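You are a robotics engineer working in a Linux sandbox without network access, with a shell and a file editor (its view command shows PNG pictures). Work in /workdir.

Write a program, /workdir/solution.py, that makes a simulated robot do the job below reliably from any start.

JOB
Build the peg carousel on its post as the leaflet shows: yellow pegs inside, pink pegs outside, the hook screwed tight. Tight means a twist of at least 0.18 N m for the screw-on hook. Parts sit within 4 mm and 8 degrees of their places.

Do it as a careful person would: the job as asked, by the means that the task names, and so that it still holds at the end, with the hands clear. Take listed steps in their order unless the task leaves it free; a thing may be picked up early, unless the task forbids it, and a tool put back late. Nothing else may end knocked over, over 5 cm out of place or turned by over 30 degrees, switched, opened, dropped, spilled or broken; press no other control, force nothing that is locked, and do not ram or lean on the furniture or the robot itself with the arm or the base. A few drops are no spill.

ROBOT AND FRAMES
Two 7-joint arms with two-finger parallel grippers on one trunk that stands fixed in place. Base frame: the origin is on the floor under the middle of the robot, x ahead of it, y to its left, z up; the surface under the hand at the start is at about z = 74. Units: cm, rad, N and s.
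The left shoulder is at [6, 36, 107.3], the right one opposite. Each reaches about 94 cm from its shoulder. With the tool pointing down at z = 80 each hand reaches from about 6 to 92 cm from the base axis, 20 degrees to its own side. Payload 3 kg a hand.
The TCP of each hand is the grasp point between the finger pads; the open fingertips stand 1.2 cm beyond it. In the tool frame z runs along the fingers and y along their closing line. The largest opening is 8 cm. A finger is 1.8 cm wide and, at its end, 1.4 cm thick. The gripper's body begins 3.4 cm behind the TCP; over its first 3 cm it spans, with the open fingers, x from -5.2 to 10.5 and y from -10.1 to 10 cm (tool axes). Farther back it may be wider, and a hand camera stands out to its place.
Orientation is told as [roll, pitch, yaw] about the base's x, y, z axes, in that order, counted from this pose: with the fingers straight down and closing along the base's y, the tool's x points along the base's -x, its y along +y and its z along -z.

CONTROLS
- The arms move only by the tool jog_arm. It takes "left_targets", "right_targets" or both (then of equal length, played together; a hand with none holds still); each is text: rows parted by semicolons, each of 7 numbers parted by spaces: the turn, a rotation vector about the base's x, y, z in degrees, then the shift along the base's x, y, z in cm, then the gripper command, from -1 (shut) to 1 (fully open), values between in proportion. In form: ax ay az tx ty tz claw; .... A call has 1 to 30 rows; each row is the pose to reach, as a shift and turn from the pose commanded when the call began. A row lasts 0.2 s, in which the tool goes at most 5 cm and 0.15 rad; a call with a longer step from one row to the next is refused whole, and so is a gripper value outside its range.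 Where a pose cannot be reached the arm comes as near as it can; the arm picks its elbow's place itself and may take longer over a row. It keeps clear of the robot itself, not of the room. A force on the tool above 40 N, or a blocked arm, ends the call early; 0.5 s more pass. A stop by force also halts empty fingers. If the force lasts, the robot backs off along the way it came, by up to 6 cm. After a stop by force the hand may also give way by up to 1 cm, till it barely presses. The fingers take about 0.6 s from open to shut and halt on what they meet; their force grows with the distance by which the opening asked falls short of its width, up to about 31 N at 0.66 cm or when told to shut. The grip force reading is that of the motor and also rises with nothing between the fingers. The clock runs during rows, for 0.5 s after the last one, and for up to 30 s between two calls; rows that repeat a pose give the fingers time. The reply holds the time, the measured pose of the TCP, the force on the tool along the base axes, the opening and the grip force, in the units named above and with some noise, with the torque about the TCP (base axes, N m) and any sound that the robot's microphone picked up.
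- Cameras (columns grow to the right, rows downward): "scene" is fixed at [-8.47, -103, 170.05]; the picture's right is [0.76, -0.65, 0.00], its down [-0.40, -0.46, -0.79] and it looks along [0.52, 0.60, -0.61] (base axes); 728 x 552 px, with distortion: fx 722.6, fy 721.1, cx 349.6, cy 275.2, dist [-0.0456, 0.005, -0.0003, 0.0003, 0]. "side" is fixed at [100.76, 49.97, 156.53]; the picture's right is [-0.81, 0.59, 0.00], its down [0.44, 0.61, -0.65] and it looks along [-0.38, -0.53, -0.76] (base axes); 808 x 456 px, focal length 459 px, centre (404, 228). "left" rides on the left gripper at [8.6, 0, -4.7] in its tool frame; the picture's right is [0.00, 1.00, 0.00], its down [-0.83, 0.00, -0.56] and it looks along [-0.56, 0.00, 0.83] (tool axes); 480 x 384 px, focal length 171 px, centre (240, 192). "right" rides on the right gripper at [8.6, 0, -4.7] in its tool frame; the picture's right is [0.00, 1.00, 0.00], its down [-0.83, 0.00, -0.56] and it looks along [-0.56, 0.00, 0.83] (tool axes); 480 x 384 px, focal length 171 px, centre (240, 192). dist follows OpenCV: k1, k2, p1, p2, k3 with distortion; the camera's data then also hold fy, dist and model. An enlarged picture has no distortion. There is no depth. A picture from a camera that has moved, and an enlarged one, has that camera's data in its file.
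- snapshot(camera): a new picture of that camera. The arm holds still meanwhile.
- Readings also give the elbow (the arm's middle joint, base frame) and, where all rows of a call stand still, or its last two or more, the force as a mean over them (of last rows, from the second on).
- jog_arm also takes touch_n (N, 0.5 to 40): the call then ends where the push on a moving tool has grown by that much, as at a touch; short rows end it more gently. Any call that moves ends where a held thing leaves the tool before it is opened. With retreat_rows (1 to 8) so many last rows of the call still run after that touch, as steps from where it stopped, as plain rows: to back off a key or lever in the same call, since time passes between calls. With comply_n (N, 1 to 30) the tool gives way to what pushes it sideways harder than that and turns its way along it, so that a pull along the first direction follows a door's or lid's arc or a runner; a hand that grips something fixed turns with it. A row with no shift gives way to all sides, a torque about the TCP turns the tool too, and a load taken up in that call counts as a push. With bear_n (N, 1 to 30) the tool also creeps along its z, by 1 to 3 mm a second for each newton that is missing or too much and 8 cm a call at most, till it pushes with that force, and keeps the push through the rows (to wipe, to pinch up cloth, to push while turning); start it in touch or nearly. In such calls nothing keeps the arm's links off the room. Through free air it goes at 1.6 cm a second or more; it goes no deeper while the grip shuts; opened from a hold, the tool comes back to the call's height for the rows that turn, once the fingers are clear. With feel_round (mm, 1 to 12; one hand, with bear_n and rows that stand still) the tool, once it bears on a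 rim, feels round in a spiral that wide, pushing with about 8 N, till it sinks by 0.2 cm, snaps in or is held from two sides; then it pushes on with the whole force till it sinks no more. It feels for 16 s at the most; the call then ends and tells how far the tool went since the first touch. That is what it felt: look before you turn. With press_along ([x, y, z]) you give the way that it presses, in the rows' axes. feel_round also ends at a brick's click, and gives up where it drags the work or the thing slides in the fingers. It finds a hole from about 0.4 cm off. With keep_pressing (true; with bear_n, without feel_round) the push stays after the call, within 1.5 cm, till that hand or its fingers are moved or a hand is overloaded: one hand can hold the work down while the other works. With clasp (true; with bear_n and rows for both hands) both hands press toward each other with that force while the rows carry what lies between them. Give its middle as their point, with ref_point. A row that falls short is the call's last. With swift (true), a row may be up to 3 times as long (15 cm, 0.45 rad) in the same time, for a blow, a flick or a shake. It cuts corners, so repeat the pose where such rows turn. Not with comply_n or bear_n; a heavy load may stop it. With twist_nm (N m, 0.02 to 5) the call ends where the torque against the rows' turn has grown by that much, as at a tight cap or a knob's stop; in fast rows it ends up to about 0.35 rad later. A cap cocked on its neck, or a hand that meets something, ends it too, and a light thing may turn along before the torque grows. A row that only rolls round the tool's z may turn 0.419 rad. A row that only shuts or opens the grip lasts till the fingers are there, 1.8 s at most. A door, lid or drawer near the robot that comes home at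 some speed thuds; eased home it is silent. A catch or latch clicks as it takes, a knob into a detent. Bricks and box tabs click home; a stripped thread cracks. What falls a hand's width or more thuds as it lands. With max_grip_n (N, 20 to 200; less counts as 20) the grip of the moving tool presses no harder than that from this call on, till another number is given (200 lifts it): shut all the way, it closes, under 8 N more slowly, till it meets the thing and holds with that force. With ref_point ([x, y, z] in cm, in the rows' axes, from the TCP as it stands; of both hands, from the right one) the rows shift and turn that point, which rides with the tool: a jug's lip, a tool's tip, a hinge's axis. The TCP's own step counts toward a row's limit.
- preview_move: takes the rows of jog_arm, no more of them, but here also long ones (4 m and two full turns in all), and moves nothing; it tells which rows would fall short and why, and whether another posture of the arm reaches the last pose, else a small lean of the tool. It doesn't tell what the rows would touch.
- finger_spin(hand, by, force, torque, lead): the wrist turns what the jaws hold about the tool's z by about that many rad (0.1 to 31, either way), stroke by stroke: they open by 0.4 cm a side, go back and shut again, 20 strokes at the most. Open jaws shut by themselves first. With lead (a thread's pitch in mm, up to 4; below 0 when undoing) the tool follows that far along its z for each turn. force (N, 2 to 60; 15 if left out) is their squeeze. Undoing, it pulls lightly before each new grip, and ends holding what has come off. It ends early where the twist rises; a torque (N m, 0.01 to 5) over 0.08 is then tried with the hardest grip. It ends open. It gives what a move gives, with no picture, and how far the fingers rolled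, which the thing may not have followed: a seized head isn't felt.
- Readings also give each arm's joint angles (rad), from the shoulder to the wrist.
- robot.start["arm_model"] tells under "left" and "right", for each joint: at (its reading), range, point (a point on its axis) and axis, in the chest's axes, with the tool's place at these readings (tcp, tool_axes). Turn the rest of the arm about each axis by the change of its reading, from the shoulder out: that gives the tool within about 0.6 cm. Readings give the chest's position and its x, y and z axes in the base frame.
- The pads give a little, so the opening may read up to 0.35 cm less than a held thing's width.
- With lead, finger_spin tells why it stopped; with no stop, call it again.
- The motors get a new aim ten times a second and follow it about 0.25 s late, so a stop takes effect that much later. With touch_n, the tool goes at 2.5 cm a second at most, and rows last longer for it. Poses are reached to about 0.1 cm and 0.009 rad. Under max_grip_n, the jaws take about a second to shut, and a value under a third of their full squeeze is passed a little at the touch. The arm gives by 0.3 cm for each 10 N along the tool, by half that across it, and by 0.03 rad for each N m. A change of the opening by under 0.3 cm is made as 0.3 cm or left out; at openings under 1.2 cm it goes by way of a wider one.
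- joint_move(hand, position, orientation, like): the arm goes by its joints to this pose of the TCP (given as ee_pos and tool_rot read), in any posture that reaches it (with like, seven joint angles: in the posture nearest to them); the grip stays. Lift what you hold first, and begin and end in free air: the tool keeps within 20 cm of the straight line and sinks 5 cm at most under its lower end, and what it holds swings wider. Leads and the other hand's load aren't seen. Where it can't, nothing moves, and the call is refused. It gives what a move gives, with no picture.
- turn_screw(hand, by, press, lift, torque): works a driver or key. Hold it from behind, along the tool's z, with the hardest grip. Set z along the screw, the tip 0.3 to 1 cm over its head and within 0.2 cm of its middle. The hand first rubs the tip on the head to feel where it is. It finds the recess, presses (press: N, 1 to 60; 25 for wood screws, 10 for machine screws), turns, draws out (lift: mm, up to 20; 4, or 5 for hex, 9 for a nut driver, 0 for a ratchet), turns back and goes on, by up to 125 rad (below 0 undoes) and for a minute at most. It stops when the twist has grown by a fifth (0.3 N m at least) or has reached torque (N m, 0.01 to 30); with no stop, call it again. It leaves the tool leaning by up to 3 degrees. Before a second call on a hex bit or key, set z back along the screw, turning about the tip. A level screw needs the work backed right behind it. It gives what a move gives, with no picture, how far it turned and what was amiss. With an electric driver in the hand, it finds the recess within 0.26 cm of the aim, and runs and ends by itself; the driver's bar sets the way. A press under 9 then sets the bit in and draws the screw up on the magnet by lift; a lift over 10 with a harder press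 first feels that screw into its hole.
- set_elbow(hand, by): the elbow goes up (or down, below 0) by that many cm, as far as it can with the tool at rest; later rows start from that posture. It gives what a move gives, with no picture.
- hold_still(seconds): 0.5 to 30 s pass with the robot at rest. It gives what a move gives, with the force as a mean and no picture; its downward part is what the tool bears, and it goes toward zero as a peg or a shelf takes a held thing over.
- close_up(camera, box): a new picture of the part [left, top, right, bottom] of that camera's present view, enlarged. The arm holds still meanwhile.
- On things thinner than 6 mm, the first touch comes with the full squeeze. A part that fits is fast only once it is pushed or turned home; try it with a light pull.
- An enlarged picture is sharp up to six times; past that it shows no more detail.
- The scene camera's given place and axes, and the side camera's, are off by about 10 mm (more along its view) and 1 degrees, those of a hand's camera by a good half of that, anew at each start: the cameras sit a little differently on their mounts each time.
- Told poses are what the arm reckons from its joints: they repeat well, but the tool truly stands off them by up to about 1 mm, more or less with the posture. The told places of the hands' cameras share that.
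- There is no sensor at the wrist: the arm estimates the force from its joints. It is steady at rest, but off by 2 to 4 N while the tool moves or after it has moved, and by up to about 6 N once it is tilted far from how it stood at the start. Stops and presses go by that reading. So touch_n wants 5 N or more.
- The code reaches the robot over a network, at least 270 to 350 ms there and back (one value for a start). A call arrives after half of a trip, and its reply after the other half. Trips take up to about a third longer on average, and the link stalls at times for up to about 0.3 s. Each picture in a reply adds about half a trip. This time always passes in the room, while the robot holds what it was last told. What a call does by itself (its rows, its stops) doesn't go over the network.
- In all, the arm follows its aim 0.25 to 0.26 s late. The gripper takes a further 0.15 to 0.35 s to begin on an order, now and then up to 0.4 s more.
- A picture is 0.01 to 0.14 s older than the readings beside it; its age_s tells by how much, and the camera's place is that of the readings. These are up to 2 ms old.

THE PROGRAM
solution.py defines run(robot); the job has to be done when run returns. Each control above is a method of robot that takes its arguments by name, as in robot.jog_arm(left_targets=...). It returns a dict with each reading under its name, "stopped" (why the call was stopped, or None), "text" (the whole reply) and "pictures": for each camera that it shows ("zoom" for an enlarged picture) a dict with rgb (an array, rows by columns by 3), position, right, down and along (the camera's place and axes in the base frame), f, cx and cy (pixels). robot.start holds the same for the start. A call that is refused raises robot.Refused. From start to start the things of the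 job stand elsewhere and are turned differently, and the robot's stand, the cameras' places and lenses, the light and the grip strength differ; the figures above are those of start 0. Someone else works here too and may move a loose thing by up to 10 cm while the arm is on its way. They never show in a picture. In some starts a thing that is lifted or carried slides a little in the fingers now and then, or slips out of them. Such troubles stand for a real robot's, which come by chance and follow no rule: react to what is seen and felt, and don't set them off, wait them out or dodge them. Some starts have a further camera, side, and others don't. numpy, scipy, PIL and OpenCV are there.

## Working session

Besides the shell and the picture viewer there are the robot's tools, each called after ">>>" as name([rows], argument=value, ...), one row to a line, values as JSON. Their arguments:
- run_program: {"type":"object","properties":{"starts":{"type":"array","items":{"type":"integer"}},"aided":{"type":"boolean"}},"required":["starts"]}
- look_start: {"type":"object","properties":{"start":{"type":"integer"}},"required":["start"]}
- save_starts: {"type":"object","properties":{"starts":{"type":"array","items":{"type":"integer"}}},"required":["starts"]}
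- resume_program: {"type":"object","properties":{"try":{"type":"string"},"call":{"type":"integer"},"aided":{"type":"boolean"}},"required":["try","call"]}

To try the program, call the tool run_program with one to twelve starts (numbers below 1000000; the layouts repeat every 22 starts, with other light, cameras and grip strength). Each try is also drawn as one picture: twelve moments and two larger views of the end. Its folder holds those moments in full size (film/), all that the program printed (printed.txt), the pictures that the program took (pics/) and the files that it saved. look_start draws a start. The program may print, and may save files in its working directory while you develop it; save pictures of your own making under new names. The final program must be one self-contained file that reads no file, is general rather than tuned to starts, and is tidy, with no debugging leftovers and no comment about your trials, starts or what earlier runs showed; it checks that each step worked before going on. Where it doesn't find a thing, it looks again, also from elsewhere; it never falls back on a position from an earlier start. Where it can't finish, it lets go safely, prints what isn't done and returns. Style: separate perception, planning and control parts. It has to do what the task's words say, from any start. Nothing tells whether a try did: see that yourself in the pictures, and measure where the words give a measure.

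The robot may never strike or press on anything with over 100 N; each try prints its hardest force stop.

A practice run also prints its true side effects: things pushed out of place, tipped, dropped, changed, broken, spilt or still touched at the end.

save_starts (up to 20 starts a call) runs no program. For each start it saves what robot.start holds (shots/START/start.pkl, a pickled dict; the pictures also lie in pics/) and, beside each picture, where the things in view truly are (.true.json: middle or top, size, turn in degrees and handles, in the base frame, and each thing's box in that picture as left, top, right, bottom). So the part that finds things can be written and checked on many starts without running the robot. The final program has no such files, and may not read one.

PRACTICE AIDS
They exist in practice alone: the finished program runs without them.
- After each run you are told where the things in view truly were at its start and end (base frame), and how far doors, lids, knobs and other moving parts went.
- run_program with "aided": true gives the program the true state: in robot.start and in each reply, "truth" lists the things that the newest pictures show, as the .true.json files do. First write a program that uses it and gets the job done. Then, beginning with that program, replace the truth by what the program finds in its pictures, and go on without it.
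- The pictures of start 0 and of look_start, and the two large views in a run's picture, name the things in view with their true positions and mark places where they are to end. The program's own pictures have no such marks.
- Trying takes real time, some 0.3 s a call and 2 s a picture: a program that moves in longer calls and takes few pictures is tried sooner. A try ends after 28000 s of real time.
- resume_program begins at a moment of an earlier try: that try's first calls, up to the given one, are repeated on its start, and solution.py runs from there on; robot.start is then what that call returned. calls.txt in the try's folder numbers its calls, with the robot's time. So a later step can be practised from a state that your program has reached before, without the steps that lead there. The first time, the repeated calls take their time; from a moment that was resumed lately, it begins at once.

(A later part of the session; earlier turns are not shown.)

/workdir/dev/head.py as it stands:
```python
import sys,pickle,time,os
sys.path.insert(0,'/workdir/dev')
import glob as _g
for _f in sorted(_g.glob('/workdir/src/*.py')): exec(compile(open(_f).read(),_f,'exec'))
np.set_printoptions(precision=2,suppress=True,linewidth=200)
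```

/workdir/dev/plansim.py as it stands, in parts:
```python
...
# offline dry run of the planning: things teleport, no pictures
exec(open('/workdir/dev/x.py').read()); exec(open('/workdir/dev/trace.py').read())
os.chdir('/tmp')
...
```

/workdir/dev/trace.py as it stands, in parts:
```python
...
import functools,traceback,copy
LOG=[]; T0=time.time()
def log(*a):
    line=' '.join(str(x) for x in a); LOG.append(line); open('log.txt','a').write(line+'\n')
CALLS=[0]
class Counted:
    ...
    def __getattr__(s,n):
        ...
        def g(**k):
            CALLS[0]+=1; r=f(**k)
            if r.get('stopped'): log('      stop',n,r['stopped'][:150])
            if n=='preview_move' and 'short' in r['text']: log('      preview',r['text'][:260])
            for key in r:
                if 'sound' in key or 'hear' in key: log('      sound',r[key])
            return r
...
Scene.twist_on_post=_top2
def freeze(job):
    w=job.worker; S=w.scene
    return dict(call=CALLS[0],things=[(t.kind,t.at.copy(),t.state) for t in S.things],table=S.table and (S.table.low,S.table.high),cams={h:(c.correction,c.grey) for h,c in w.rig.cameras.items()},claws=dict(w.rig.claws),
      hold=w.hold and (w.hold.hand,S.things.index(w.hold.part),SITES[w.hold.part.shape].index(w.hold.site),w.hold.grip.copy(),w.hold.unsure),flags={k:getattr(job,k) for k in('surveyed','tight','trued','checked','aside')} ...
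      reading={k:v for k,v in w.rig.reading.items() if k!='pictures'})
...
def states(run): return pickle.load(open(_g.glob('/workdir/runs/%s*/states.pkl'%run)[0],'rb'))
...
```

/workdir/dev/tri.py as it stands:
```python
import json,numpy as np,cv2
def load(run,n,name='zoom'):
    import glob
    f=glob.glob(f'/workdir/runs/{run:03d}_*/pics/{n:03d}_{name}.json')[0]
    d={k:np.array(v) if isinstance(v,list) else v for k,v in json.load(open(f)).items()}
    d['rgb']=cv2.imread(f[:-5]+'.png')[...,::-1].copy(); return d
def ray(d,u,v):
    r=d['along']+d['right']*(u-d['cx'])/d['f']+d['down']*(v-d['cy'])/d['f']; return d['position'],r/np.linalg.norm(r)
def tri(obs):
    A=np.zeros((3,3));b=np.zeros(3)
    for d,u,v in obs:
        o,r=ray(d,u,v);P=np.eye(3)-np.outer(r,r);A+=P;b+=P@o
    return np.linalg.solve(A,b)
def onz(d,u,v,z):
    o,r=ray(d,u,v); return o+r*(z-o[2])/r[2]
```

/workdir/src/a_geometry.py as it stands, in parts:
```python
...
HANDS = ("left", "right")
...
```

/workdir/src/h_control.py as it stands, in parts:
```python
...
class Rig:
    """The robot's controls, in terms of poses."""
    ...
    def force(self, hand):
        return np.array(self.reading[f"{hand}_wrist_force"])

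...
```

>>> run_program(starts=[0,3,2,20])

```text
start 0: the program ran to its end; ended at 2319 s after 1158 calls; force stops 0; side effects: none; picture: runs/030_start0/film.png
truly, at the start (base frame, cm): carousel hub middle [46.0, 14.9, 77.7], turned -71.0 degrees; carousel arm middle [58.8, -22.2, 75.4], turned 120.0 degrees; carousel arm middle [50.6, -37.9, 75.4], turned -92.0 degrees; carousel arm middle [75.6, -19.2, 75.4], turned -79.0 degrees; carousel arm middle [85.7, -52.7, 75.4], turned -55.0 degrees; carousel arm middle [71.7, -38.9, 75.4], turned 104.0 degrees; carousel arm middle [46.5, -11.7, 75.4], turned -175.0 degrees; swivel peg middle [50.8, 3.7, 74.8], turned -8.0 degrees; swivel peg middle [56.1, 5.1, 74.8], turned -170.0 degrees; swivel peg middle [63.2, -2.2, 74.8], turned 109.0 degrees; swivel peg middle [57.2, -6.6, 74.8], turned -180.0 degrees; swivel peg middle [79.9, -4.8, 74.8], turned 101.0 degrees; swivel peg middle [82.0, -15.6, 74.8], turned 140.0 degrees; swivel peg middle [74.5, -4.4, 74.9], turned 5.0 degrees; swivel peg middle [79.8, 25.9, 74.8], turned 148.0 degrees; swivel peg middle [69.8, -16.2, 74.9], turned -33.0 degrees
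truly, at the end (base frame, cm): carousel hub middle [63.0, -15.0, 86.2], turned -89.0 degrees; carousel arm middle [55.1, -19.8, 86.9], turned -148.0 degrees; carousel arm middle [63.1, -24.2, 86.9], turned -90.0 degrees; carousel arm middle [54.9, -10.7, 86.9], turned 152.0 degrees; carousel arm middle [62.7, -5.8, 86.9], turned 92.0 degrees; carousel arm middle [70.8, -10.2, 86.9], turned 32.0 degrees; carousel arm middle [71.1, -19.4, 86.9], turned -28.0 degrees; swivel peg middle [70.7, -19.1, 84.6], turned 106.0 degrees; swivel peg middle [63.3, -23.7, 84.5], turned -44.0 degrees; swivel peg middle [55.4, -11.0, 84.5], turned 44.0 degrees; swivel peg middle [70.4, -10.4, 84.5], turned 177.0 degrees; swivel peg middle [55.6, -19.5, 84.6], turned 173.0 degrees; swivel peg middle [62.7, -6.3, 84.5], turned 136.0 degrees; swivel peg middle [63.3, -29.2, 84.5], turned -145.0 degrees; swivel peg middle [62.6, -0.8, 84.6], turned 62.0 degrees; swivel peg middle [75.5, -21.6, 84.6], turned 46.0 degrees
Trying again: the arm isn't in the right hand.
Trying again: the arm isn't in the right hand.
Trying again: no hand can turn the hook.
Trying again: no hand can turn the hook.
Trying again: no hand can turn the hook.
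Trying again: no hand can turn the hook.
Trying again: no hand can turn the hook.
Trying again: no hand can turn the hook.
undone ['the last check'] real 1912 s

start 3: the program ran to its end; ended at 630 s after 319 calls; force stops 0; side effects: none; picture: runs/030_start3/film.png
truly, at the start (base frame, cm): carousel hub middle [69.7, -21.7, 77.7], turned 125.0 degrees; carousel arm middle [43.9, -56.0, 75.4], turned 146.0 degrees; carousel arm middle [72.2, -57.1, 75.4], turned -179.0 degrees; carousel arm middle [57.0, -41.1, 75.4], turned -167.0 degrees; carousel arm middle [44.2, -28.1, 75.4], turned 6.0 degrees; carousel arm middle [71.6, -45.4, 75.4], turned 106.0 degrees; carousel arm middle [47.2, -12.2, 75.4], turned -97.0 degrees; swivel peg middle [54.2, -19.2, 75.4], turned -151.0 degrees; swivel peg middle [56.9, -6.3, 74.8], turned 11.0 degrees; swivel peg middle [75.3, 7.4, 74.8], turned -169.0 degrees; swivel peg middle [45.2, -1.1, 74.8], turned 94.0 degrees; swivel peg middle [71.8, -8.3, 74.9], turned -74.0 degrees; swivel peg middle [51.8, -13.7, 74.8], turned 65.0 degrees; swivel peg middle [78.2, -10.5, 74.8], turned -98.0 degrees; swivel peg middle [52.2, 18.6, 74.8], turned -97.0 degrees; swivel peg middle [37.7, -13.5, 74.8], turned 148.0 degrees
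truly, at the end (base frame, cm): carousel hub middle [69.3, -21.6, 77.7], turned 138.0 degrees; carousel arm middle [43.9, -56.0, 75.4], turned 146.0 degrees; carousel arm middle [72.2, -57.1, 75.4], turned -179.0 degrees; carousel arm middle [48.3, -74.2, 75.4], turned 179.0 degrees; carousel arm middle [51.4, -52.2, 75.4], turned -29.0 degrees; carousel arm middle [71.6, -45.4, 75.4], turned 106.0 degrees; carousel arm middle [39.1, -12.3, 75.4], turned -90.0 degrees; swivel peg middle [54.0, 23.7, 74.8], turned -120.0 degrees; swivel peg middle [69.0, 23.7, 74.8], turned 0.0 degrees; swivel peg middle [75.3, 7.4, 74.8], turned -169.0 degrees; swivel peg middle [45.2, -1.1, 74.8], turned 94.0 degrees; swivel peg middle [39.0, 25.9, 74.9], turned -120.0 degrees; swivel peg middle [61.4, 23.7, 74.8], turned 30.0 degrees; swivel peg middle [44.3, 13.4, 74.8], turned -90.0 degrees; swivel peg middle [52.2, 18.6, 74.8], turned -97.0 degrees; swivel peg middle [49.1, 31.1, 74.8], turned -90.0 degrees
Trying again: the pink peg isn't in the right hand.
Trying again: the arm can't be gripped as planned.
Trying again: the fingers missed the hub.
Trying again: the fingers missed the hub.
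Trying again: the fingers missed the hub.
Trying again: the fingers missed the hub.
Trying again: the fingers missed the hub.
Trying again: the fingers missed the hub.
undone ['1 x hub to mount', '6 x arm to mount'] real 473 s

start 2: the program ran to its end; ended at 669 s after 365 calls; force stops 0; side effects: none; picture: runs/030_start2/film.png
truly, at the start (base frame, cm): carousel hub middle [74.0, -2.2, 77.7], turned -57.0 degrees; carousel arm middle [53.3, -19.5, 75.4], turned -147.0 degrees; carousel arm middle [42.5, -19.3, 75.4], turned -85.0 degrees; carousel arm middle [56.0, -37.7, 75.4], turned 92.0 degrees; carousel arm middle [62.5, -37.1, 75.4], turned 96.0 degrees; carousel arm middle [69.1, -29.6, 75.4], turned 97.0 degrees; carousel arm middle [44.4, -3.8, 75.4], turned -138.0 degrees; swivel peg middle [74.7, 23.4, 74.8], turned 8.0 degrees; swivel peg middle [63.5, -8.4, 75.5], turned -113.0 degrees; swivel peg middle [50.4, 26.5, 74.8], turned -170.0 degrees; swivel peg middle [80.9, 27.8, 74.8], turned -67.0 degrees; swivel peg middle [77.2, 12.2, 74.8], turned -161.0 degrees; swivel peg middle [56.7, 15.3, 75.2], turned 2.0 degrees; swivel peg middle [49.7, 4.0, 74.8], turned -129.0 degrees; swivel peg middle [48.4, 35.1, 74.8], turned -38.0 degrees; swivel peg middle [40.6, 11.2, 74.8], turned 8.0 degrees
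truly, at the end (base frame, cm): carousel hub middle [58.0, -5.0, 86.2], turned -33.0 degrees; carousel arm middle [49.8, -9.2, 86.8], turned -153.0 degrees; carousel arm middle [57.5, -14.2, 86.8], turned -93.0 degrees; carousel arm middle [50.3, 0.1, 86.8], turned 147.0 degrees; carousel arm middle [66.2, -0.8, 86.8], turned 27.0 degrees; carousel arm middle [58.5, 4.2, 86.8], turned 87.0 degrees; carousel arm middle [65.7, -10.0, 86.8], turned -33.0 degrees; swivel peg middle [74.7, 23.4, 74.8], turned 8.0 degrees; swivel peg middle [66.6, 42.3, 74.8], turned -150.0 degrees; swivel peg middle [50.4, 26.5, 74.8], turned -170.0 degrees; swivel peg middle [80.9, 27.8, 74.8], turned -67.0 degrees; swivel peg middle [71.4, 45.1, 74.8], turned 30.0 degrees; swivel peg middle [56.5, 47.5, 74.8], turned -180.0 degrees; swivel peg middle [49.1, 42.6, 74.8], turned -89.0 degrees; swivel peg middle [48.4, 35.1, 74.8], turned -38.0 degrees; swivel peg middle [40.6, 11.2, 74.8], turned 8.0 degrees
Trying again: the fingers met something on the way to the hook.
Trying again: the hook isn't where it was.
Trying again: the fingers met something on the way to the hook.
Trying again: the fingers met something on the way to the hook.
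Trying again: no hand can turn the hook.
Trying again: no hand can turn the hook.
Trying again: no hand can turn the hook.
Trying again: no hand can turn the hook.
undone ['6 x yellow peg to mount', '6 x pink peg to mount'] real 550 s

start 20: the program ran to its end; ended at 1496 s after 700 calls; force stops 3, the hardest at 64 N; side effects: none; picture: runs/030_start20/film.png
truly, at the start (base frame, cm): carousel hub middle [28.1, 21.5, 77.7], turned 90.0 degrees; carousel arm middle [29.3, -14.0, 75.4], turned 101.0 degrees; carousel arm middle [50.4, -4.2, 75.4], turned -79.0 degrees; carousel arm middle [53.5, -19.5, 75.4], turned 67.0 degrees; carousel arm middle [42.4, -32.8, 75.4], turned -128.0 degrees; carousel arm middle [62.2, 10.3, 75.4], turned 91.0 degrees; carousel arm middle [36.8, -5.6, 75.4], turned -86.0 degrees; swivel peg middle [39.6, 50.2, 74.8], turned -86.0 degrees; swivel peg middle [48.0, 28.0, 74.8], turned 170.0 degrees; swivel peg middle [43.7, 29.3, 74.8], turned -70.0 degrees; swivel peg middle [31.9, 41.9, 74.8], turned 141.0 degrees; swivel peg middle [42.0, 21.2, 74.8], turned 44.0 degrees; swivel peg middle [64.2, 28.2, 74.8], turned -152.0 degrees; swivel peg middle [56.3, 28.9, 74.8], turned -135.0 degrees; swivel peg middle [57.4, 24.1, 74.8], turned -80.0 degrees; swivel peg middle [57.7, 50.5, 74.9], turned -85.0 degrees
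truly, at the end (base frame, cm): carousel hub middle [43.0, 10.0, 86.2], turned 91.0 degrees; carousel arm middle [50.9, 14.8, 86.9], turned 32.0 degrees; carousel arm middle [43.2, 0.8, 86.9], turned -88.0 degrees; carousel arm middle [42.9, 19.2, 86.9], turned 91.0 degrees; carousel arm middle [35.1, 5.2, 86.9], turned -148.0 degrees; carousel arm middle [34.9, 14.5, 86.9], turned 151.0 degrees; carousel arm middle [51.1, 5.5, 86.9], turned -28.0 degrees; swivel peg middle [47.1, -20.1, 74.9], turned 30.0 degrees; swivel peg middle [35.4, 5.3, 84.6], turned -29.0 degrees; swivel peg middle [50.4, 14.5, 84.6], turned -151.0 degrees; swivel peg middle [31.9, 41.9, 74.8], turned 141.0 degrees; swivel peg middle [50.5, 5.7, 84.6], turned 74.0 degrees; swivel peg middle [43.0, 1.2, 84.5], turned -35.0 degrees; swivel peg middle [47.0, -9.9, 74.8], turned 61.0 degrees; swivel peg middle [37.7, -10.2, 74.8], turned -27.0 degrees; swivel peg middle [57.7, 50.5, 74.9], turned -85.0 degrees
Trying again: the fingers missed the arm.
Trying again: the right hand didn't get to its goal (out of reach).
Trying again: the right hand didn't get to its goal (out of reach).
Trying again: the right hand has no free way.
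Trying again: the right hand has no free way.
Trying again: the right hand has no free way.
Trying again: the yellow peg can't be made out in the right hand.
Trying again: the left hand didn't get to its goal (out of reach).
undone ['2 x yellow peg to mount', '6 x pink peg to mount'] real 1332 s
```

```bash
cd /workdir; f=runs/030_start0/log.txt; grep -n -B6 -A4 "isn't in the" $f | cut -c1-170 | head -40; echo ....; grep -E "twist|screw|inspect|turn_car|!!" $f | grep -v "stop jog" | cut -c1-120 | head -60
```

```text
17-#77 t178 r199 put_down right arm site(7.5, 0, 0.6) [ 66.59537423 -51.01285175  75.46191568] tilt0 open4.1 cost0.04
18-      #80 see_in_hand arm agree 0.97 moved [0.08415003 0.20530183 0.00113649] tilt 0.5 turn 0.6
19-      #85 refit arm agree 1.00 moved [-0.08718263 -0.15704254 -0.2987825 ] tilt 1.0 turn 1.1
20-#85 t191 r208 pick right arm site(5.5, 0, 0.6) [ 75.52946566 -18.99905416  75.35      ] tilt0 open3.8 cost0.13
21-      #88 refit arm agree 1.00 moved [-0.04635109 -0.01645269 -0.00607766] tilt 0.8 turn 0.8
22-      stop jog_arm stopped in row 3 (right hand): the held thing left the tool; the commanded pose is now the measured one
23:   !! the arm isn't in the right hand
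24-#94 t207 r216 search
25-      #97 refit hook agree 0.99 moved [ 0.03645324 -0.0515814   0.04079561] tilt 0.5 turn 0.5
26-      #97 refit pink peg agree 0.84 moved [-1.3323081   0.10222468  0.00861182] tilt 12.9 turn 91.2
27-#97 t210 r220 pick right arm site(5.5, 0, 0.6) [ 74.23837019 -19.55281748  75.35      ] tilt0 open4.5 cost0.14
--
131-      #375 see_in_hand arm agree 0.94 moved [-0.09630041 -0.02152296  0.00998346] tilt 0.2 turn 0.2
132-      #377 see_in_hand arm agree 0.95 moved [-0.01620433  0.01227097 -0.00677597] tilt 0.1 turn 0.2
133-      #382 refit arm agree 1.00 moved [ 0.04294348 -0.06942486  0.13712067] tilt 1.1 turn 1.1
134-#382 t711 r557 pick right arm site(5.5, 0, 0.6) [ 85.490956   -52.54941652  75.51616623] tilt15 open4.5 cost0.37
135-      #385 refit arm agree 1.00 moved [-0.05858384 -0.02880345 -0.01539747] tilt 0.6 turn 0.6
136-      stop jog_arm stopped in row 3 (right hand): the held thing left the tool; the commanded pose is now the measured one
137:   !! the arm isn't in the right hand
138-#391 t730 r569 search
139-#394 t733 r574 pick right arm site(3.2, 0, 0.6) [ 82.43648877 -52.10391349  75.51616623] tilt15 open3.0 cost0.41
140-      #397 refit arm agree 1.00 moved [-0.01641326  0.01369843 -0.00043143] tilt 1.6 turn 1.6
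141-      #402 see_in_hand arm agree 0.80 moved [ 0.00771599 -0.02875785  0.12169196] tilt 0.3 turn 0.7
....
   !! the arm isn't in the right hand
   !! the arm isn't in the right hand
#462 t865 r716 screw_hook
      twist 0.11 yaw 15 z 95.59 open 0.81
      twist 0.02 yaw 12 z 95.59 open 0.81
      twist 0.08 yaw -75 z 95.53 open 0.78
      twist 0.01 yaw 100 z 95.53 open 0.76
      twist 0.01 yaw 71 z 95.51 open 0.76
      twist 0.06 yaw -19 z 95.47 open 0.76
      twist 0.04 yaw -76 z 95.42 open 0.76
      twist 0.00 yaw 55 z 95.38 open 0.76
      twist 0.00 yaw 11 z 95.34 open 0.76
      twist 0.00 yaw -55 z 95.33 open 0.76
      twist 0.01 yaw -61 z 95.33 open 0.76
      twist 0.06 yaw -75 z 95.32 open 0.76
      twist 0.10 yaw 14 z 95.25 open 0.76
      twist 0.01 yaw 12 z 95.25 open 0.76
      twist 0.01 yaw -76 z 95.19 open 0.76
      twist 0.00 yaw 75 z 95.13 open 0.76
      twist 0.04 yaw -15 z 95.09 open 0.76
      twist 0.00 yaw -35 z 95.08 open 0.76
      twist 0.04 yaw -76 z 95.05 open 0.76
      twist 0.06 yaw 96 z 95.10 open 0.76
      twist 0.02 yaw 94 z 95.12 open 0.76
      twist 0.12 yaw 92 z 95.12 open 0.76
      twist 0.24 yaw 91 z 95.12 open 0.76
      twist 0.21 yaw 90 z 95.12 open 0.76
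      twist 0.25 yaw 89 z 95.10 open 0.78
      twist 0.35 yaw 89 z 95.11 open 0.78
#610 t1178 r1042 inspect
      twist_on_post -0.8 [-0.8, -0.7, -1.0, -0.6, -0.9, -1.0]
#1056 t2126 r1806 inspect
      twist_on_post 1.6 [2.0, 0.9, 1.4, 1.9, 2.0, 1.5]
#1074 t2159 r1824 turn_carousel 0.0284175371543208
   !! no hand can turn the hook
#1074 t2159 r1824 inspect
      twist_on_post 1.6 [1.9, 0.8, 1.5, 1.8, 2.1, 1.6]
#1088 t2185 r1839 turn_carousel 0.02788981613743879
   !! no hand can turn the hook
#1088 t2185 r1839 inspect
      twist_on_post 1.6 [1.9, 0.9, 1.6, 1.9, 2.0, 1.5]
#1106 t2219 r1857 turn_carousel 0.028321383933803176
   !! no hand can turn the hook
#1106 t2219 r1858 inspect
      twist_on_post 1.6 [1.8, 0.8, 1.6, 1.9, 2.0, 1.6]
#1120 t2243 r1871 turn_carousel 0.027988897827586474
   !! no hand can turn the hook
#1120 t2243 r1871 inspect
      twist_on_post 1.6 [1.9, 0.8, 1.5, 1.9, 2.0, 1.5]
#1138 t2275 r1889 turn_carousel 0.028124569154607388
   !! no hand can turn the hook
#1138 t2275 r1889 inspect
      twist_on_post 1.6 [2.0, 1.0, 1.6, 2.0, 1.9, 1.3]
#1158 t2318 r1912 turn_carousel 0.028791699712535684
   !! no hand can turn the hook
```

```bash
cd /workdir; grep -B3 -A1 "!!" runs/030_start3/log.txt | cut -c1-170 | head -40; echo ....;  grep -B4 -A1 "!!" runs/030_start2/log.txt | cut -c1-170 | head -44
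```

```text
#70 t165 r185 pick right pink peg site(0, 0, -0.6) [ 55.83276259 -34.80592555  75.85245316] tilt15 open4.0 cost0.31
      #73 refit pink peg agree 0.90 moved [-0.07358412  0.19238076 -0.0798178 ] tilt 0.4 turn 0.6
      stop jog_arm stopped in row 2 (right hand): the held thing left the tool; the commanded pose is now the measured one
   !! the pink peg isn't in the right hand
#79 t180 r192 search
--
      #101 refit yellow peg agree 0.99 moved [-0.05426284  0.04259916 -0.065726  ] tilt 0.5 turn 1.4
#101 t219 r216 pick right arm site(4, 0, 0.6) [ 47.39745484 -10.62304052  75.35      ] tilt0 open4.5 cost0.04
      #106 refit arm agree 1.00 moved [-0.10908049  0.2189685  -0.0697794 ] tilt 0.4 turn 0.4
   !! the arm can't be gripped as planned
#106 t234 r223 pick right arm site(4, 0, 0.6) [ 58.5010826  -40.52958327  75.35      ] tilt0 open4.5 cost0.03
--
      #245 refit pink peg agree 0.97 moved [ 0.21976167 -0.06332102 -0.11234045] tilt 0.2 turn 1.8
#245 t493 r401 pick right hub site(0, 0, 6.5) [ 69.65891275 -21.69717506  80.96664793] tilt0 open3.4 cost0.02
      #248 refit hub agree 0.93 moved [-0.06508116  0.18745047 -0.11501728] tilt 0.2 turn 0.4
   !! the fingers missed the hub
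#254 t509 r410 pick right hub site(0, 0, 6.5) [ 69.61468814 -21.51743418  80.84138232] tilt0 open3.4 cost0.02
      #257 refit hub agree 0.96 moved [-0.06008565  0.05649029 -0.01246503] tilt 0.3 turn 0.3
      #263 refit yellow peg agree 0.83 moved [ 0.16307109 -0.02698247 -0.01869806] tilt 2.8 turn 44.6
   !! the fingers missed the hub
#263 t523 r417 search
#280 t557 r437 pick right hub site(0, 0, 6.5) [ 69.54461353 -21.49230406  80.82818657] tilt0 open3.4 cost0.02
      #286 refit hub agree 0.95 moved [-0.10490632  0.0016546  -0.00596119] tilt 0.1 turn 0.1
   !! the fingers missed the hub
#292 t583 r450 pick right hub site(0, 0, 6.5) [ 69.43010028 -21.49254137  80.82717975] tilt0 open3.4 cost0.04
      #295 refit hub agree 0.92 moved [-0.08592185  0.12660777 -0.02014012] tilt 0.3 turn 0.3
   !! the fingers missed the hub
#301 t597 r457 pick right hub site(0, 0, 6.5) [ 69.32520271 -21.34411791  80.80587346] tilt0 open3.4 cost0.06
      #304 refit hub agree 0.94 moved [-0.03966942 -0.23794154  0.01379523] tilt 0.4 turn 0.4
   !! the fingers missed the hub
#310 t612 r465 pick right hub site(0, 0, 6.5) [ 69.33253864 -21.58791538  80.81826313] tilt0 open3.4 cost0.06
      #313 refit hub agree 0.91 moved [ 0.08394061  0.14820443 -0.00217518] tilt 0.5 turn 0.5
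   !! the fingers missed the hub
....
#291 t509 r432 pick right hook site(0, 0, 1.9) [ 41.43622015 -34.44583672  76.53997136] tilt15 open4.8 cost0.37
      #294 refit hook agree 0.97 moved [-0.08532816 -0.00297056  0.0855781 ] tilt 0.4 turn 0.4
      stop jog_arm stopped in row 1 (right hand): the force on the tool changed by as much as was asked; the commanded pose now lies on the row's line, as far along as t
      #298 refit hook agree 0.11 moved [-0.83278346 -1.74828404  0.0019975 ] tilt 9.1 turn 9.2
   !! the fingers met something on the way to the hook
#298 t522 r438 search
#301 t527 r449 pick left hook site(0, 0, 1.9) [ 41.49915831 -34.43009926  76.635495  ] tilt0 open4.8 cost0.90
      #307 refit hook agree 0.12 moved [ 0.94392317  1.9747326  -0.02768226] tilt 15.3 turn 16.3
   !! the hook isn't where it was
#308 t550 r463 pick right hook site(0, 0, 1.9) [ 45.82933988 -24.8293296   76.21915022] tilt15 open4.8 cost0.56
      #314 refit hook agree 0.98 moved [-0.22338094 -0.0192492  -0.01863063] tilt 0.2 turn 2.0
      stop jog_arm stopped in row 1 (right hand): the force on the tool changed by as much as was asked; the commanded pose now lies on the row's line, as far along as t
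   !! the fingers met something on the way to the hook
#318 t577 r478 pick left hook site(0, 0, 1.9) [ 45.6113159  -24.84463053  76.20062353] tilt15 open4.8 cost0.55
      #324 refit hook agree 0.95 moved [-0.11404219  0.05236859 -0.09426755] tilt 2.0 turn 7.4
      stop jog_arm stopped in row 1 (left hand): the force on the tool changed by as much as was asked; the commanded pose now lies on the row's line, as far along as th
   !! the fingers met something on the way to the hook
#328 t600 r493 pick left hook site(0, 0, 0.25) [ 44.57578109 -23.55410194  76.69019132] tilt0 open7.6 cost0.76
--
      #357 see_in_hand hook agree 0.94 moved [-0.02717714 -0.04990065 -0.04551957] tilt 0.2 turn 0.3
      #359 see_in_hand hook agree 0.93 moved [0.01548427 0.00674475 0.03247445] tilt 0.1 turn 0.4
      #365 refit hook agree 0.91 moved [-0.08787671  0.02778494 -0.00826728] tilt 1.1 turn 1.1
#365 t668 r549 screw_hook
   !! no hand can turn the hook
#365 t668 r549 screw_hook
   !! no hand can turn the hook
#365 t668 r549 screw_hook
   !! no hand can turn the hook
#365 t668 r549 screw_hook
   !! no hand can turn the hook
```

```bash
cd /workdir; grep -B5 -A1 "!!" runs/030_start20/log.txt | cut -c1-190 | head -70; grep -E "twist|screw|inspect|turn_car" runs/030_start20/log.txt | grep -v "stop jog" | cut -c1-120 | head -40
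```

```text
      #113 see_in_hand yellow peg agree 0.95 moved [ 0.1026106   0.0113614  -0.04753183] tilt 0.2 turn 1.0
      #118 refit yellow peg agree 0.98 moved [-0.08570483  0.03626244  0.06894992] tilt 0.2 turn 0.2
#118 t248 r244 pick right arm site(0, 0, 2.1) [62.26502546  4.570716   76.57251752] tilt0 open3.8 cost0.77
      #124 refit arm agree 0.99 moved [-0.04634027 -0.08974998  0.06546938] tilt 0.5 turn 0.6
      #130 refit arm agree 0.37 moved [ 1.65087306  1.84006136 -0.01035842] tilt 0.3 turn 1.9
   !! the fingers missed the arm
#130 t276 r260 pick right arm site(0, 0, 2.1) [64.12623755 11.30963827 76.70844189] tilt0 open3.8 cost0.78
--
      #609 see_in_hand yellow peg agree 0.84 moved [ 0.01751214  0.0093722  -0.03075624] tilt 0.4 turn 0.5
      #609 refit arm agree 0.98 moved [ 0.03950516  0.00844895 -0.01348081] tilt 0.2 turn 0.2
      #614 refit yellow peg agree 0.89 moved [-0.16277819 -0.11814655  0.29640183] tilt 1.2 turn 1.9
#614 t1269 r1154 pick right yellow peg site(0, 0, -4.3) [31.25885481 41.23243148 75.51616623] tilt15 open4.1 cost2.56
      preview right hand would fall short: row 14, 15, 16, 17, 18, 19, 20 (row 14: the arm would meet the other arm; short by 1.0 cm and 0.017 rad; no clear posture reaches the last pose fro
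   !! the right hand didn't get to its goal (out of reach)
#621 t1288 r1170 pick right yellow peg site(0, 0, -3.1) [32.01101368 42.15888058 75.68994272] tilt30 open6.0 cost2.51
      preview right hand would fall short: row 11, 12, 13, 14, 15, 16, 17, 18, 19, 20 (row 11: the arm would meet the other arm; short by 0.9 cm and 0.14 rad; another posture of the arm reac
   !! the right hand didn't get to its goal (out of reach)
#623 t1288 r1182 pick left yellow peg site(0, 0, -3.1) [59.76974075 -2.64249442 75.50171418] tilt0 open3.9 cost2.16
--
      #654 refit arm agree 0.92 moved [-0.15265296 -0.2873394  -0.05293247] tilt 0.1 turn 2.5
      #656 see_in_hand yellow peg agree 0.84 moved [-0.01451185 -0.07133492  0.12786792] tilt 0.6 turn 0.7
      #656 refit arm agree 0.92 moved [-0.0075096  -0.01021575 -0.04317222] tilt 0.0 turn 0.1
      #661 refit yellow peg agree 0.92 moved [-0.13721669 -0.15072637  0.14822886] tilt 1.5 turn 1.9
#661 t1381 r1241 pick right yellow peg site(0, 0, -4.3) [31.25885481 41.23243148 75.51616623] tilt15 open4.1 cost2.56
   !! the right hand has no free way
#662 t1391 r1251 pick right yellow peg site(0, 0, -3.1) [32.01101368 42.15888058 75.68994272] tilt30 open6.0 cost2.51
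   !! the right hand has no free way
#663 t1400 r1260 pick right yellow peg site(0, 0, -4.3) [31.25885481 41.23243148 75.58923048] tilt30 open4.3 cost2.61
   !! the right hand has no free way
#664 t1408 r1269 pick left yellow peg site(0, 0, -3.45) [39.56922183 50.22388195 75.60835193] tilt15 open8.0 cost1.22
--
#681 t1451 r1298 hand_over to right [0.         0.         0.28923048] [ 44.11866235 -24.13973726  88.00736673]
      #689 see_in_hand yellow peg agree 0.75 moved [ 0.00954451 -0.04164329 -0.01966015] tilt 0.2 turn 0.2
      stop jog_arm stopped in row 2 (left hand): the force on the tool passed its limit at 58 N (the readings are from after the stop) (hand on the other arm); the comma
      stop jog_arm stopped in row 2 (left hand): the force on the tool passed its limit at 64 N (the readings are from after the stop) (hand on the other arm); the comma
      #697 see_in_hand yellow peg agree 0.00 moved [0. 0. 0.] tilt 0.0 turn 0.0
   !! the yellow peg can't be made out in the right hand
#697 t1484 r1326 hand_over to left [-0.41652182  0.72143695 -2.64828419] [ 48.29327944 -29.39979065  83.0338506 ]
      stop jog_arm stopped in row 3 (left hand): the force on the tool passed its limit at 49 N (the readings are from after the stop) (hand on the other arm); the comma
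   !! the left hand didn't get to its goal (out of reach)
#373 t718 r599 screw_hook
      twist 0.17 yaw -121 z 95.60 open 0.76
      twist 0.00 yaw -124 z 95.59 open 0.76
      twist 0.06 yaw 149 z 95.54 open 0.76
      twist 0.04 yaw -122 z 95.46 open 0.76
      twist 0.03 yaw 149 z 95.36 open 0.76
      twist -0.05 yaw -121 z 95.34 open 0.76
      twist 0.01 yaw 149 z 95.28 open 0.76
      twist 0.07 yaw -121 z 95.23 open 0.76
      twist 0.06 yaw 149 z 95.09 open 0.80
      twist 0.05 yaw -121 z 95.08 open 0.76
      twist 0.02 yaw -124 z 95.08 open 0.76
      twist 0.09 yaw 149 z 95.03 open 0.76
      twist 0.01 yaw -40 z 94.99 open 0.78
      twist 0.11 yaw -43 z 94.96 open 0.78
      twist 0.16 yaw -44 z 94.96 open 0.78
      twist 0.25 yaw -45 z 94.96 open 0.76
      twist 0.21 yaw -45 z 94.96 open 0.78
      twist 0.26 yaw -46 z 94.96 open 0.78
      twist 0.28 yaw -46 z 94.96 open 0.78
      twist 0.33 yaw -47 z 94.96 open 0.78
#491 t980 r885 inspect
      twist_on_post -0.7 [-0.6, -0.7, -0.6, -0.8, -0.7, -0.8]
```

```bash
cd /workdir; sed -i 's/^LOG=\[\]; T0/np.set_printoptions(precision=2,suppress=True,linewidth=200); LOG=[]; T0/' dev/trace.py; sed -n 245,256p runs/030_start3/calls.txt | cut -c1-200; ls runs/030_start3/pics | sed -n 1,400p | grep png | awk -F_ '$1+0>240 && $1+0<262' | tr '\n' ' '; python - <<'E'
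import pickle
for s in pickle.load(open('/workdir/runs/030_start3/states.pkl','rb'))[-7:]: print(s['call'],s['reading']['right_opening'],s['reading']['right_finger_force'],s['reading']['text'][:100])
E
```

```text
245 493.5 s close_up
246 495.1 s preview_move
247 500.3 s jog_arm
248 500.7 s close_up
249 502.5 s jog_arm
250 504.8 s jog_arm
251 506.4 s jog_arm
252 508.1 s jog_arm
253 509.4 s jog_arm
254 509.7 s snapshot
255 511.1 s preview_move
256 513.6 s jog_arm
245_zoom.png 250_zoom.png 255_zoom.png 260_zoom.png 263 3.44 0.2 t: 522.7
left_ee_pos: [20.03, 65.96, 112.09]
left_tool_rot: [0.005, 0.005, 0.598]
left_wrist_force: 
280 8.0 0.0 t: 556.9
left_ee_pos: [73.5, -2.97, 90.64]
left_tool_rot: [-0.005, 0.349, 3.135]
left_wrist_force: [
292 3.36 0.1 t: 583.0
left_ee_pos: [20.06, 65.95, 111.95]
left_tool_rot: [0.005, 0.006, 0.6]
left_wrist_force: [0
301 3.44 0.0 t: 596.7
left_ee_pos: [20.08, 65.95, 111.95]
left_tool_rot: [0.005, 0.005, 0.599]
left_wrist_force: 
310 3.44 0.1 t: 612.4
left_ee_pos: [20.08, 65.93, 111.96]
left_tool_rot: [0.005, 0.005, 0.599]
left_wrist_force: 
319 3.44 0.1 t: 629.0
left_ee_pos: [20.07, 65.94, 111.95]
left_tool_rot: [0.006, 0.005, 0.599]
left_wrist_force: 
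319 3.44 0.1 t: 629.0
left_ee_pos: [20.07, 65.94, 111.95]
left_tool_rot: [0.006, 0.005, 0.599]
left_wrist_force: 
```

```bash
cd /workdir; cat >> /tmp/add.py <<'E'
s=open('/workdir/dev/trace.py').read()
s=s.replace("def freeze(job)","""_shut=Rig.shut
def _shut2(self,h):
    r=_shut(self,h)
    if sys._getframe(1).f_code.co_name!='grip_ring': log('      shut %.2f force %.1f'%(r,self.reading[h+'_finger_force']),self.force(h))
    return r
Rig.shut=_shut2
def freeze(job)""").replace("log('      stop',n,r['stopped'][:150])","log('      #%d stop'%CALLS[0],n,r['stopped'][:130],*[(np.round(r[h+'_ee_pos'],1).tolist(),np.round(r[h+'_wrist_force']).tolist()) for h in HANDS if h+'_targets' in k])")
open('/workdir/dev/trace.py','w').write(s)
E
python /tmp/add.py; rm /tmp/add.py; ls runs/030_start3/pics | grep png | tail -22 | tr '\n' ' '; echo; ls runs/030_start2/pics | grep png | tail -26 | tr '\n' ' '; cat dev/mont.py
```

```text
265_zoom.png 268_zoom.png 274_zoom.png 278_zoom.png 283_zoom.png 287_zoom.png 293_right.png 296_zoom.png 302_right.png 305_right.png 309_right.png 312_right.png 317_left.png 321_left.png 327_zoom.png 333_right.png 337_zoom.png 343_right.png 346_zoom.png 352_right.png 356_zoom.png 362_right.png 
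301_zoom.png 306_zoom.png 309_zoom.png 314_zoom.png 318_zoom.png 321_zoom.png 323_zoom.png 328_zoom.png 331_zoom.png 335_right.png 339_right.png 345_zoom.png 346_left.png 353_zoom.png 357_right.png 364_zoom.png 368_left.png 371_zoom.png 376_zoom.png 382_zoom.png 383_zoom.png 390_zoom.png 396_zoom.png 399_zoom.png 401_zoom.png 407_zoom.png import sys,cv2,numpy as np,os
def mont(files,out,cols=4,size=None):
    ims=[]
    for f in files:
        im=cv2.imread(f) if isinstance(f,str) else f.copy()
        if size: im=cv2.resize(im,size,interpolation=cv2.INTER_AREA)
        if isinstance(f,str): cv2.putText(im,os.path.basename(f)[:-4],(4,14),0,0.5,(0,255,0),1)
        ims.append(im)
    H=max(i.shape[0] for i in ims); W=max(i.shape[1] for i in ims)
    rows=(len(ims)+cols-1)//cols; M=np.zeros((rows*H,cols*W,3),np.uint8)
    for k,i in enumerate(ims): M[k//cols*H:k//cols*H+i.shape[0],k%cols*W:k%cols*W+i.shape[1]]=i
    cv2.imwrite(out,M)
if __name__=='__main__':
    mont(sys.argv[3:],sys.argv[1],int(sys.argv[2]))
```

```bash
cd /workdir; a=runs/030_start3/pics; b=runs/030_start2/pics; python dev/mont.py pics/m.png 3 $a/287_zoom.png $a/293_right.png $a/327_zoom.png $b/331_zoom.png $b/335_right.png $b/353_zoom.png
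```

```text
(no output)
```

View /workdir/pics/m.png

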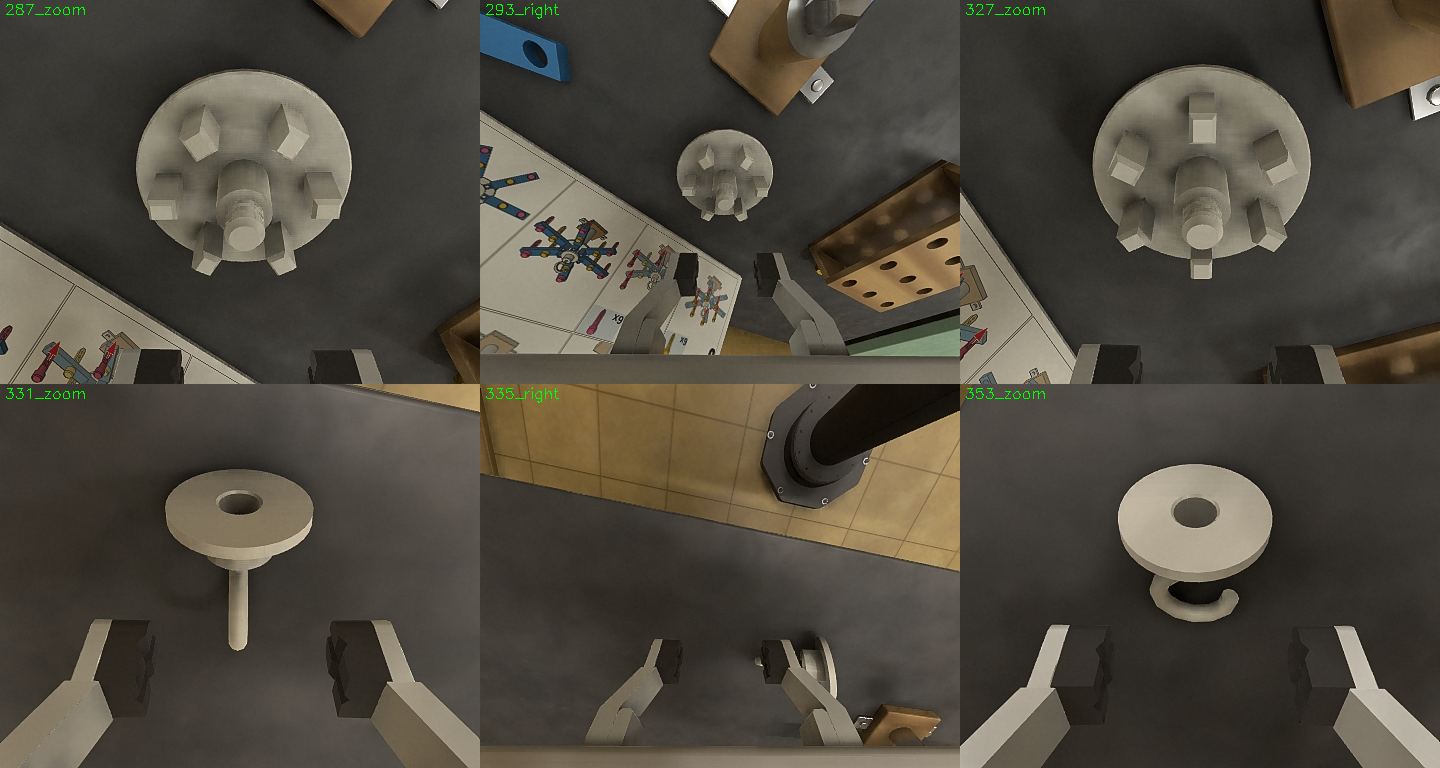

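```bash
cd /workdir; sed -n '/^#664/,$p' runs/030_start20/log.txt | cut -c1-330; sed -n 682,700p runs/030_start20/calls.txt | tr '\n' ';'; python - <<'E'
exec(open('/workdir/dev/x.py').read())
for s in pickle.load(open('/workdir/runs/030_start20/states.pkl','rb'))[-4:]:
    r=s['reading']; print(s['call'],s['hold'] and (s['hold'][0],s['hold'][2],s['hold'][3][:3,3],s['hold'][3][:3,2]))
    for h in HANDS: print('  ',h,r[h+'_ee_pos'],r[h+'_tool_rot'],r[h+'_joint angles'],r[h+'_opening'])
E
ls runs/030_start20/pics | grep png | tail -6; ls runs/030_start20/film
```

```text
#664 t1408 r1269 pick left yellow peg site(0, 0, -3.45) [39.56922183 50.22388195 75.60835193] tilt15 open8.0 cost1.22
      #669 refit yellow peg agree 0.99 moved [ 0.12729707 -0.19762599  0.22569634] tilt 3.4 turn 36.8
      #674 see_in_hand yellow peg agree 0.89 moved [ 0.09914513 -0.04060474  0.04941886] tilt 1.6 turn 52.0
#674 t1431 r1283 hand_over to right [0.         0.         0.28923048] [ 49.25435713 -24.25097961  87.86171252]
      #681 see_in_hand yellow peg agree 0.73 moved [ 0.09921027  0.03764127 -0.02953693] tilt 0.8 turn 106.9
#681 t1451 r1298 hand_over to right [0.         0.         0.28923048] [ 44.11866235 -24.13973726  88.00736673]
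      #689 see_in_hand yellow peg agree 0.75 moved [ 0.00954451 -0.04164329 -0.01966015] tilt 0.2 turn 0.2
      stop jog_arm stopped in row 2 (left hand): the force on the tool passed its limit at 58 N (the readings are from after the stop) (hand on the other arm); the comma
      stop jog_arm stopped in row 2 (left hand): the force on the tool passed its limit at 64 N (the readings are from after the stop) (hand on the other arm); the comma
      #697 see_in_hand yellow peg agree 0.00 moved [0. 0. 0.] tilt 0.0 turn 0.0
   !! the yellow peg can't be made out in the right hand
#697 t1484 r1326 hand_over to left [-0.41652182  0.72143695 -2.64828419] [ 48.29327944 -29.39979065  83.0338506 ]
      stop jog_arm stopped in row 3 (left hand): the force on the tool passed its limit at 49 N (the readings are from after the stop) (hand on the other arm); the comma
   !! the left hand didn't get to its goal (out of reach)
682 1460.8 s preview_move;683 1462.2 s jog_arm;684 1462.8 s preview_move;685 1467.6 s jog_arm;686 1468.0 s close_up;687 1468.6 s close_up;688 1470.1 s jog_arm;689 1471.9 s jog_arm;690 1478.0 s jog_arm;691 1479.8 s jog_arm;692 1481.2 s jog_arm;693 1482.4 s jog_arm;694 1484.3 s hold_still;695 1484.6 s close_up;696 1492.2 s preview_move;697 1493.7 s jog_arm;698 1495.6 s hold_still;681 ('left', 4, array([-0.04,  0.71, -3.26]), array([ 0.22, -0.97, -0.12]))
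   left [48.63, -21.57, 85.98] [1.0, -0.766, 2.674] [-0.023, 1.497, 1.206, 1.307, -0.124, 1.126, -2.478] 6.86
   right [49.29, -29.95, 90.31] [-1.072, 0.62, -2.845] [1.614, -0.749, -1.878, 2.501, 0.586, 0.815, 1.738] 3.48
697 ('right', 2, array([-0.67,  1.35,  0.56]), array([-0.25,  0.45, -0.86]))
   left [44.27, -21.57, 87.22] [1.014, -0.637, 2.574] [-0.063, 1.405, 1.189, 1.497, -0.101, 1.031, -2.601] 7.96
   right [44.64, -24.81, 89.93] [-0.925, 0.892, -2.629] [0.819, 0.251, -0.958, 2.592, 1.405, 1.44, 0.955] 2.16
700 ('right', 2, array([-0.67,  1.35,  0.56]), array([-0.25,  0.45, -0.86]))
   left [45.16, -20.41, 88.04] [0.981, -0.647, 2.569] [-0.07, 1.381, 1.185, 1.477, -0.106, 1.094, -2.588] 7.96
   right [45.42, -23.73, 90.65] [-0.936, 0.9, -2.657] [0.834, 0.227, -0.948, 2.59, 1.438, 1.417, 0.979] 2.16
700 ('right', 2, array([-0.67,  1.35,  0.56]), array([-0.25,  0.45, -0.86]))
   left [45.16, -20.41, 88.04] [0.981, -0.647, 2.569] [-0.07, 1.381, 1.185, 1.477, -0.106, 1.094, -2.588] 7.96
   right [45.42, -23.73, 90.65] [-0.936, 0.9, -2.657] [0.834, 0.227, -0.948, 2.59, 1.438, 1.417, 0.979] 2.16
732_zoom.png
738_zoom.png
739_zoom.png
746_zoom.png
747_zoom.png
755_zoom.png
00_0s.png
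01_43s.png
02_120s.png
03_174s.png
04_248s.png
05_351s.png
06_540s.png
07_744s.png
08_922s.png
09_1084s.png
10_1346s.png
11_1496s.png
```

```bash
cd /workdir; a=runs/030_start20/pics; python dev/mont.py pics/m.png 3 $a/746_zoom.png $a/747_zoom.png $a/755_zoom.png; python - <<'E'
import cv2,numpy as np
a=cv2.imread('/workdir/pics/m.png'); b=cv2.imread('/workdir/runs/030_start20/film/11_1496s.png'); print(b.shape)
b=cv2.resize(b,(1000,int(1000*b.shape[0]/b.shape[1]))); c=np.zeros((b.shape[0],1440,3),np.uint8); c[:,:1000]=b
cv2.imwrite('/workdir/pics/m.png',np.vstack([a,c]))
E
```

```text
(400, 640, 3)
```

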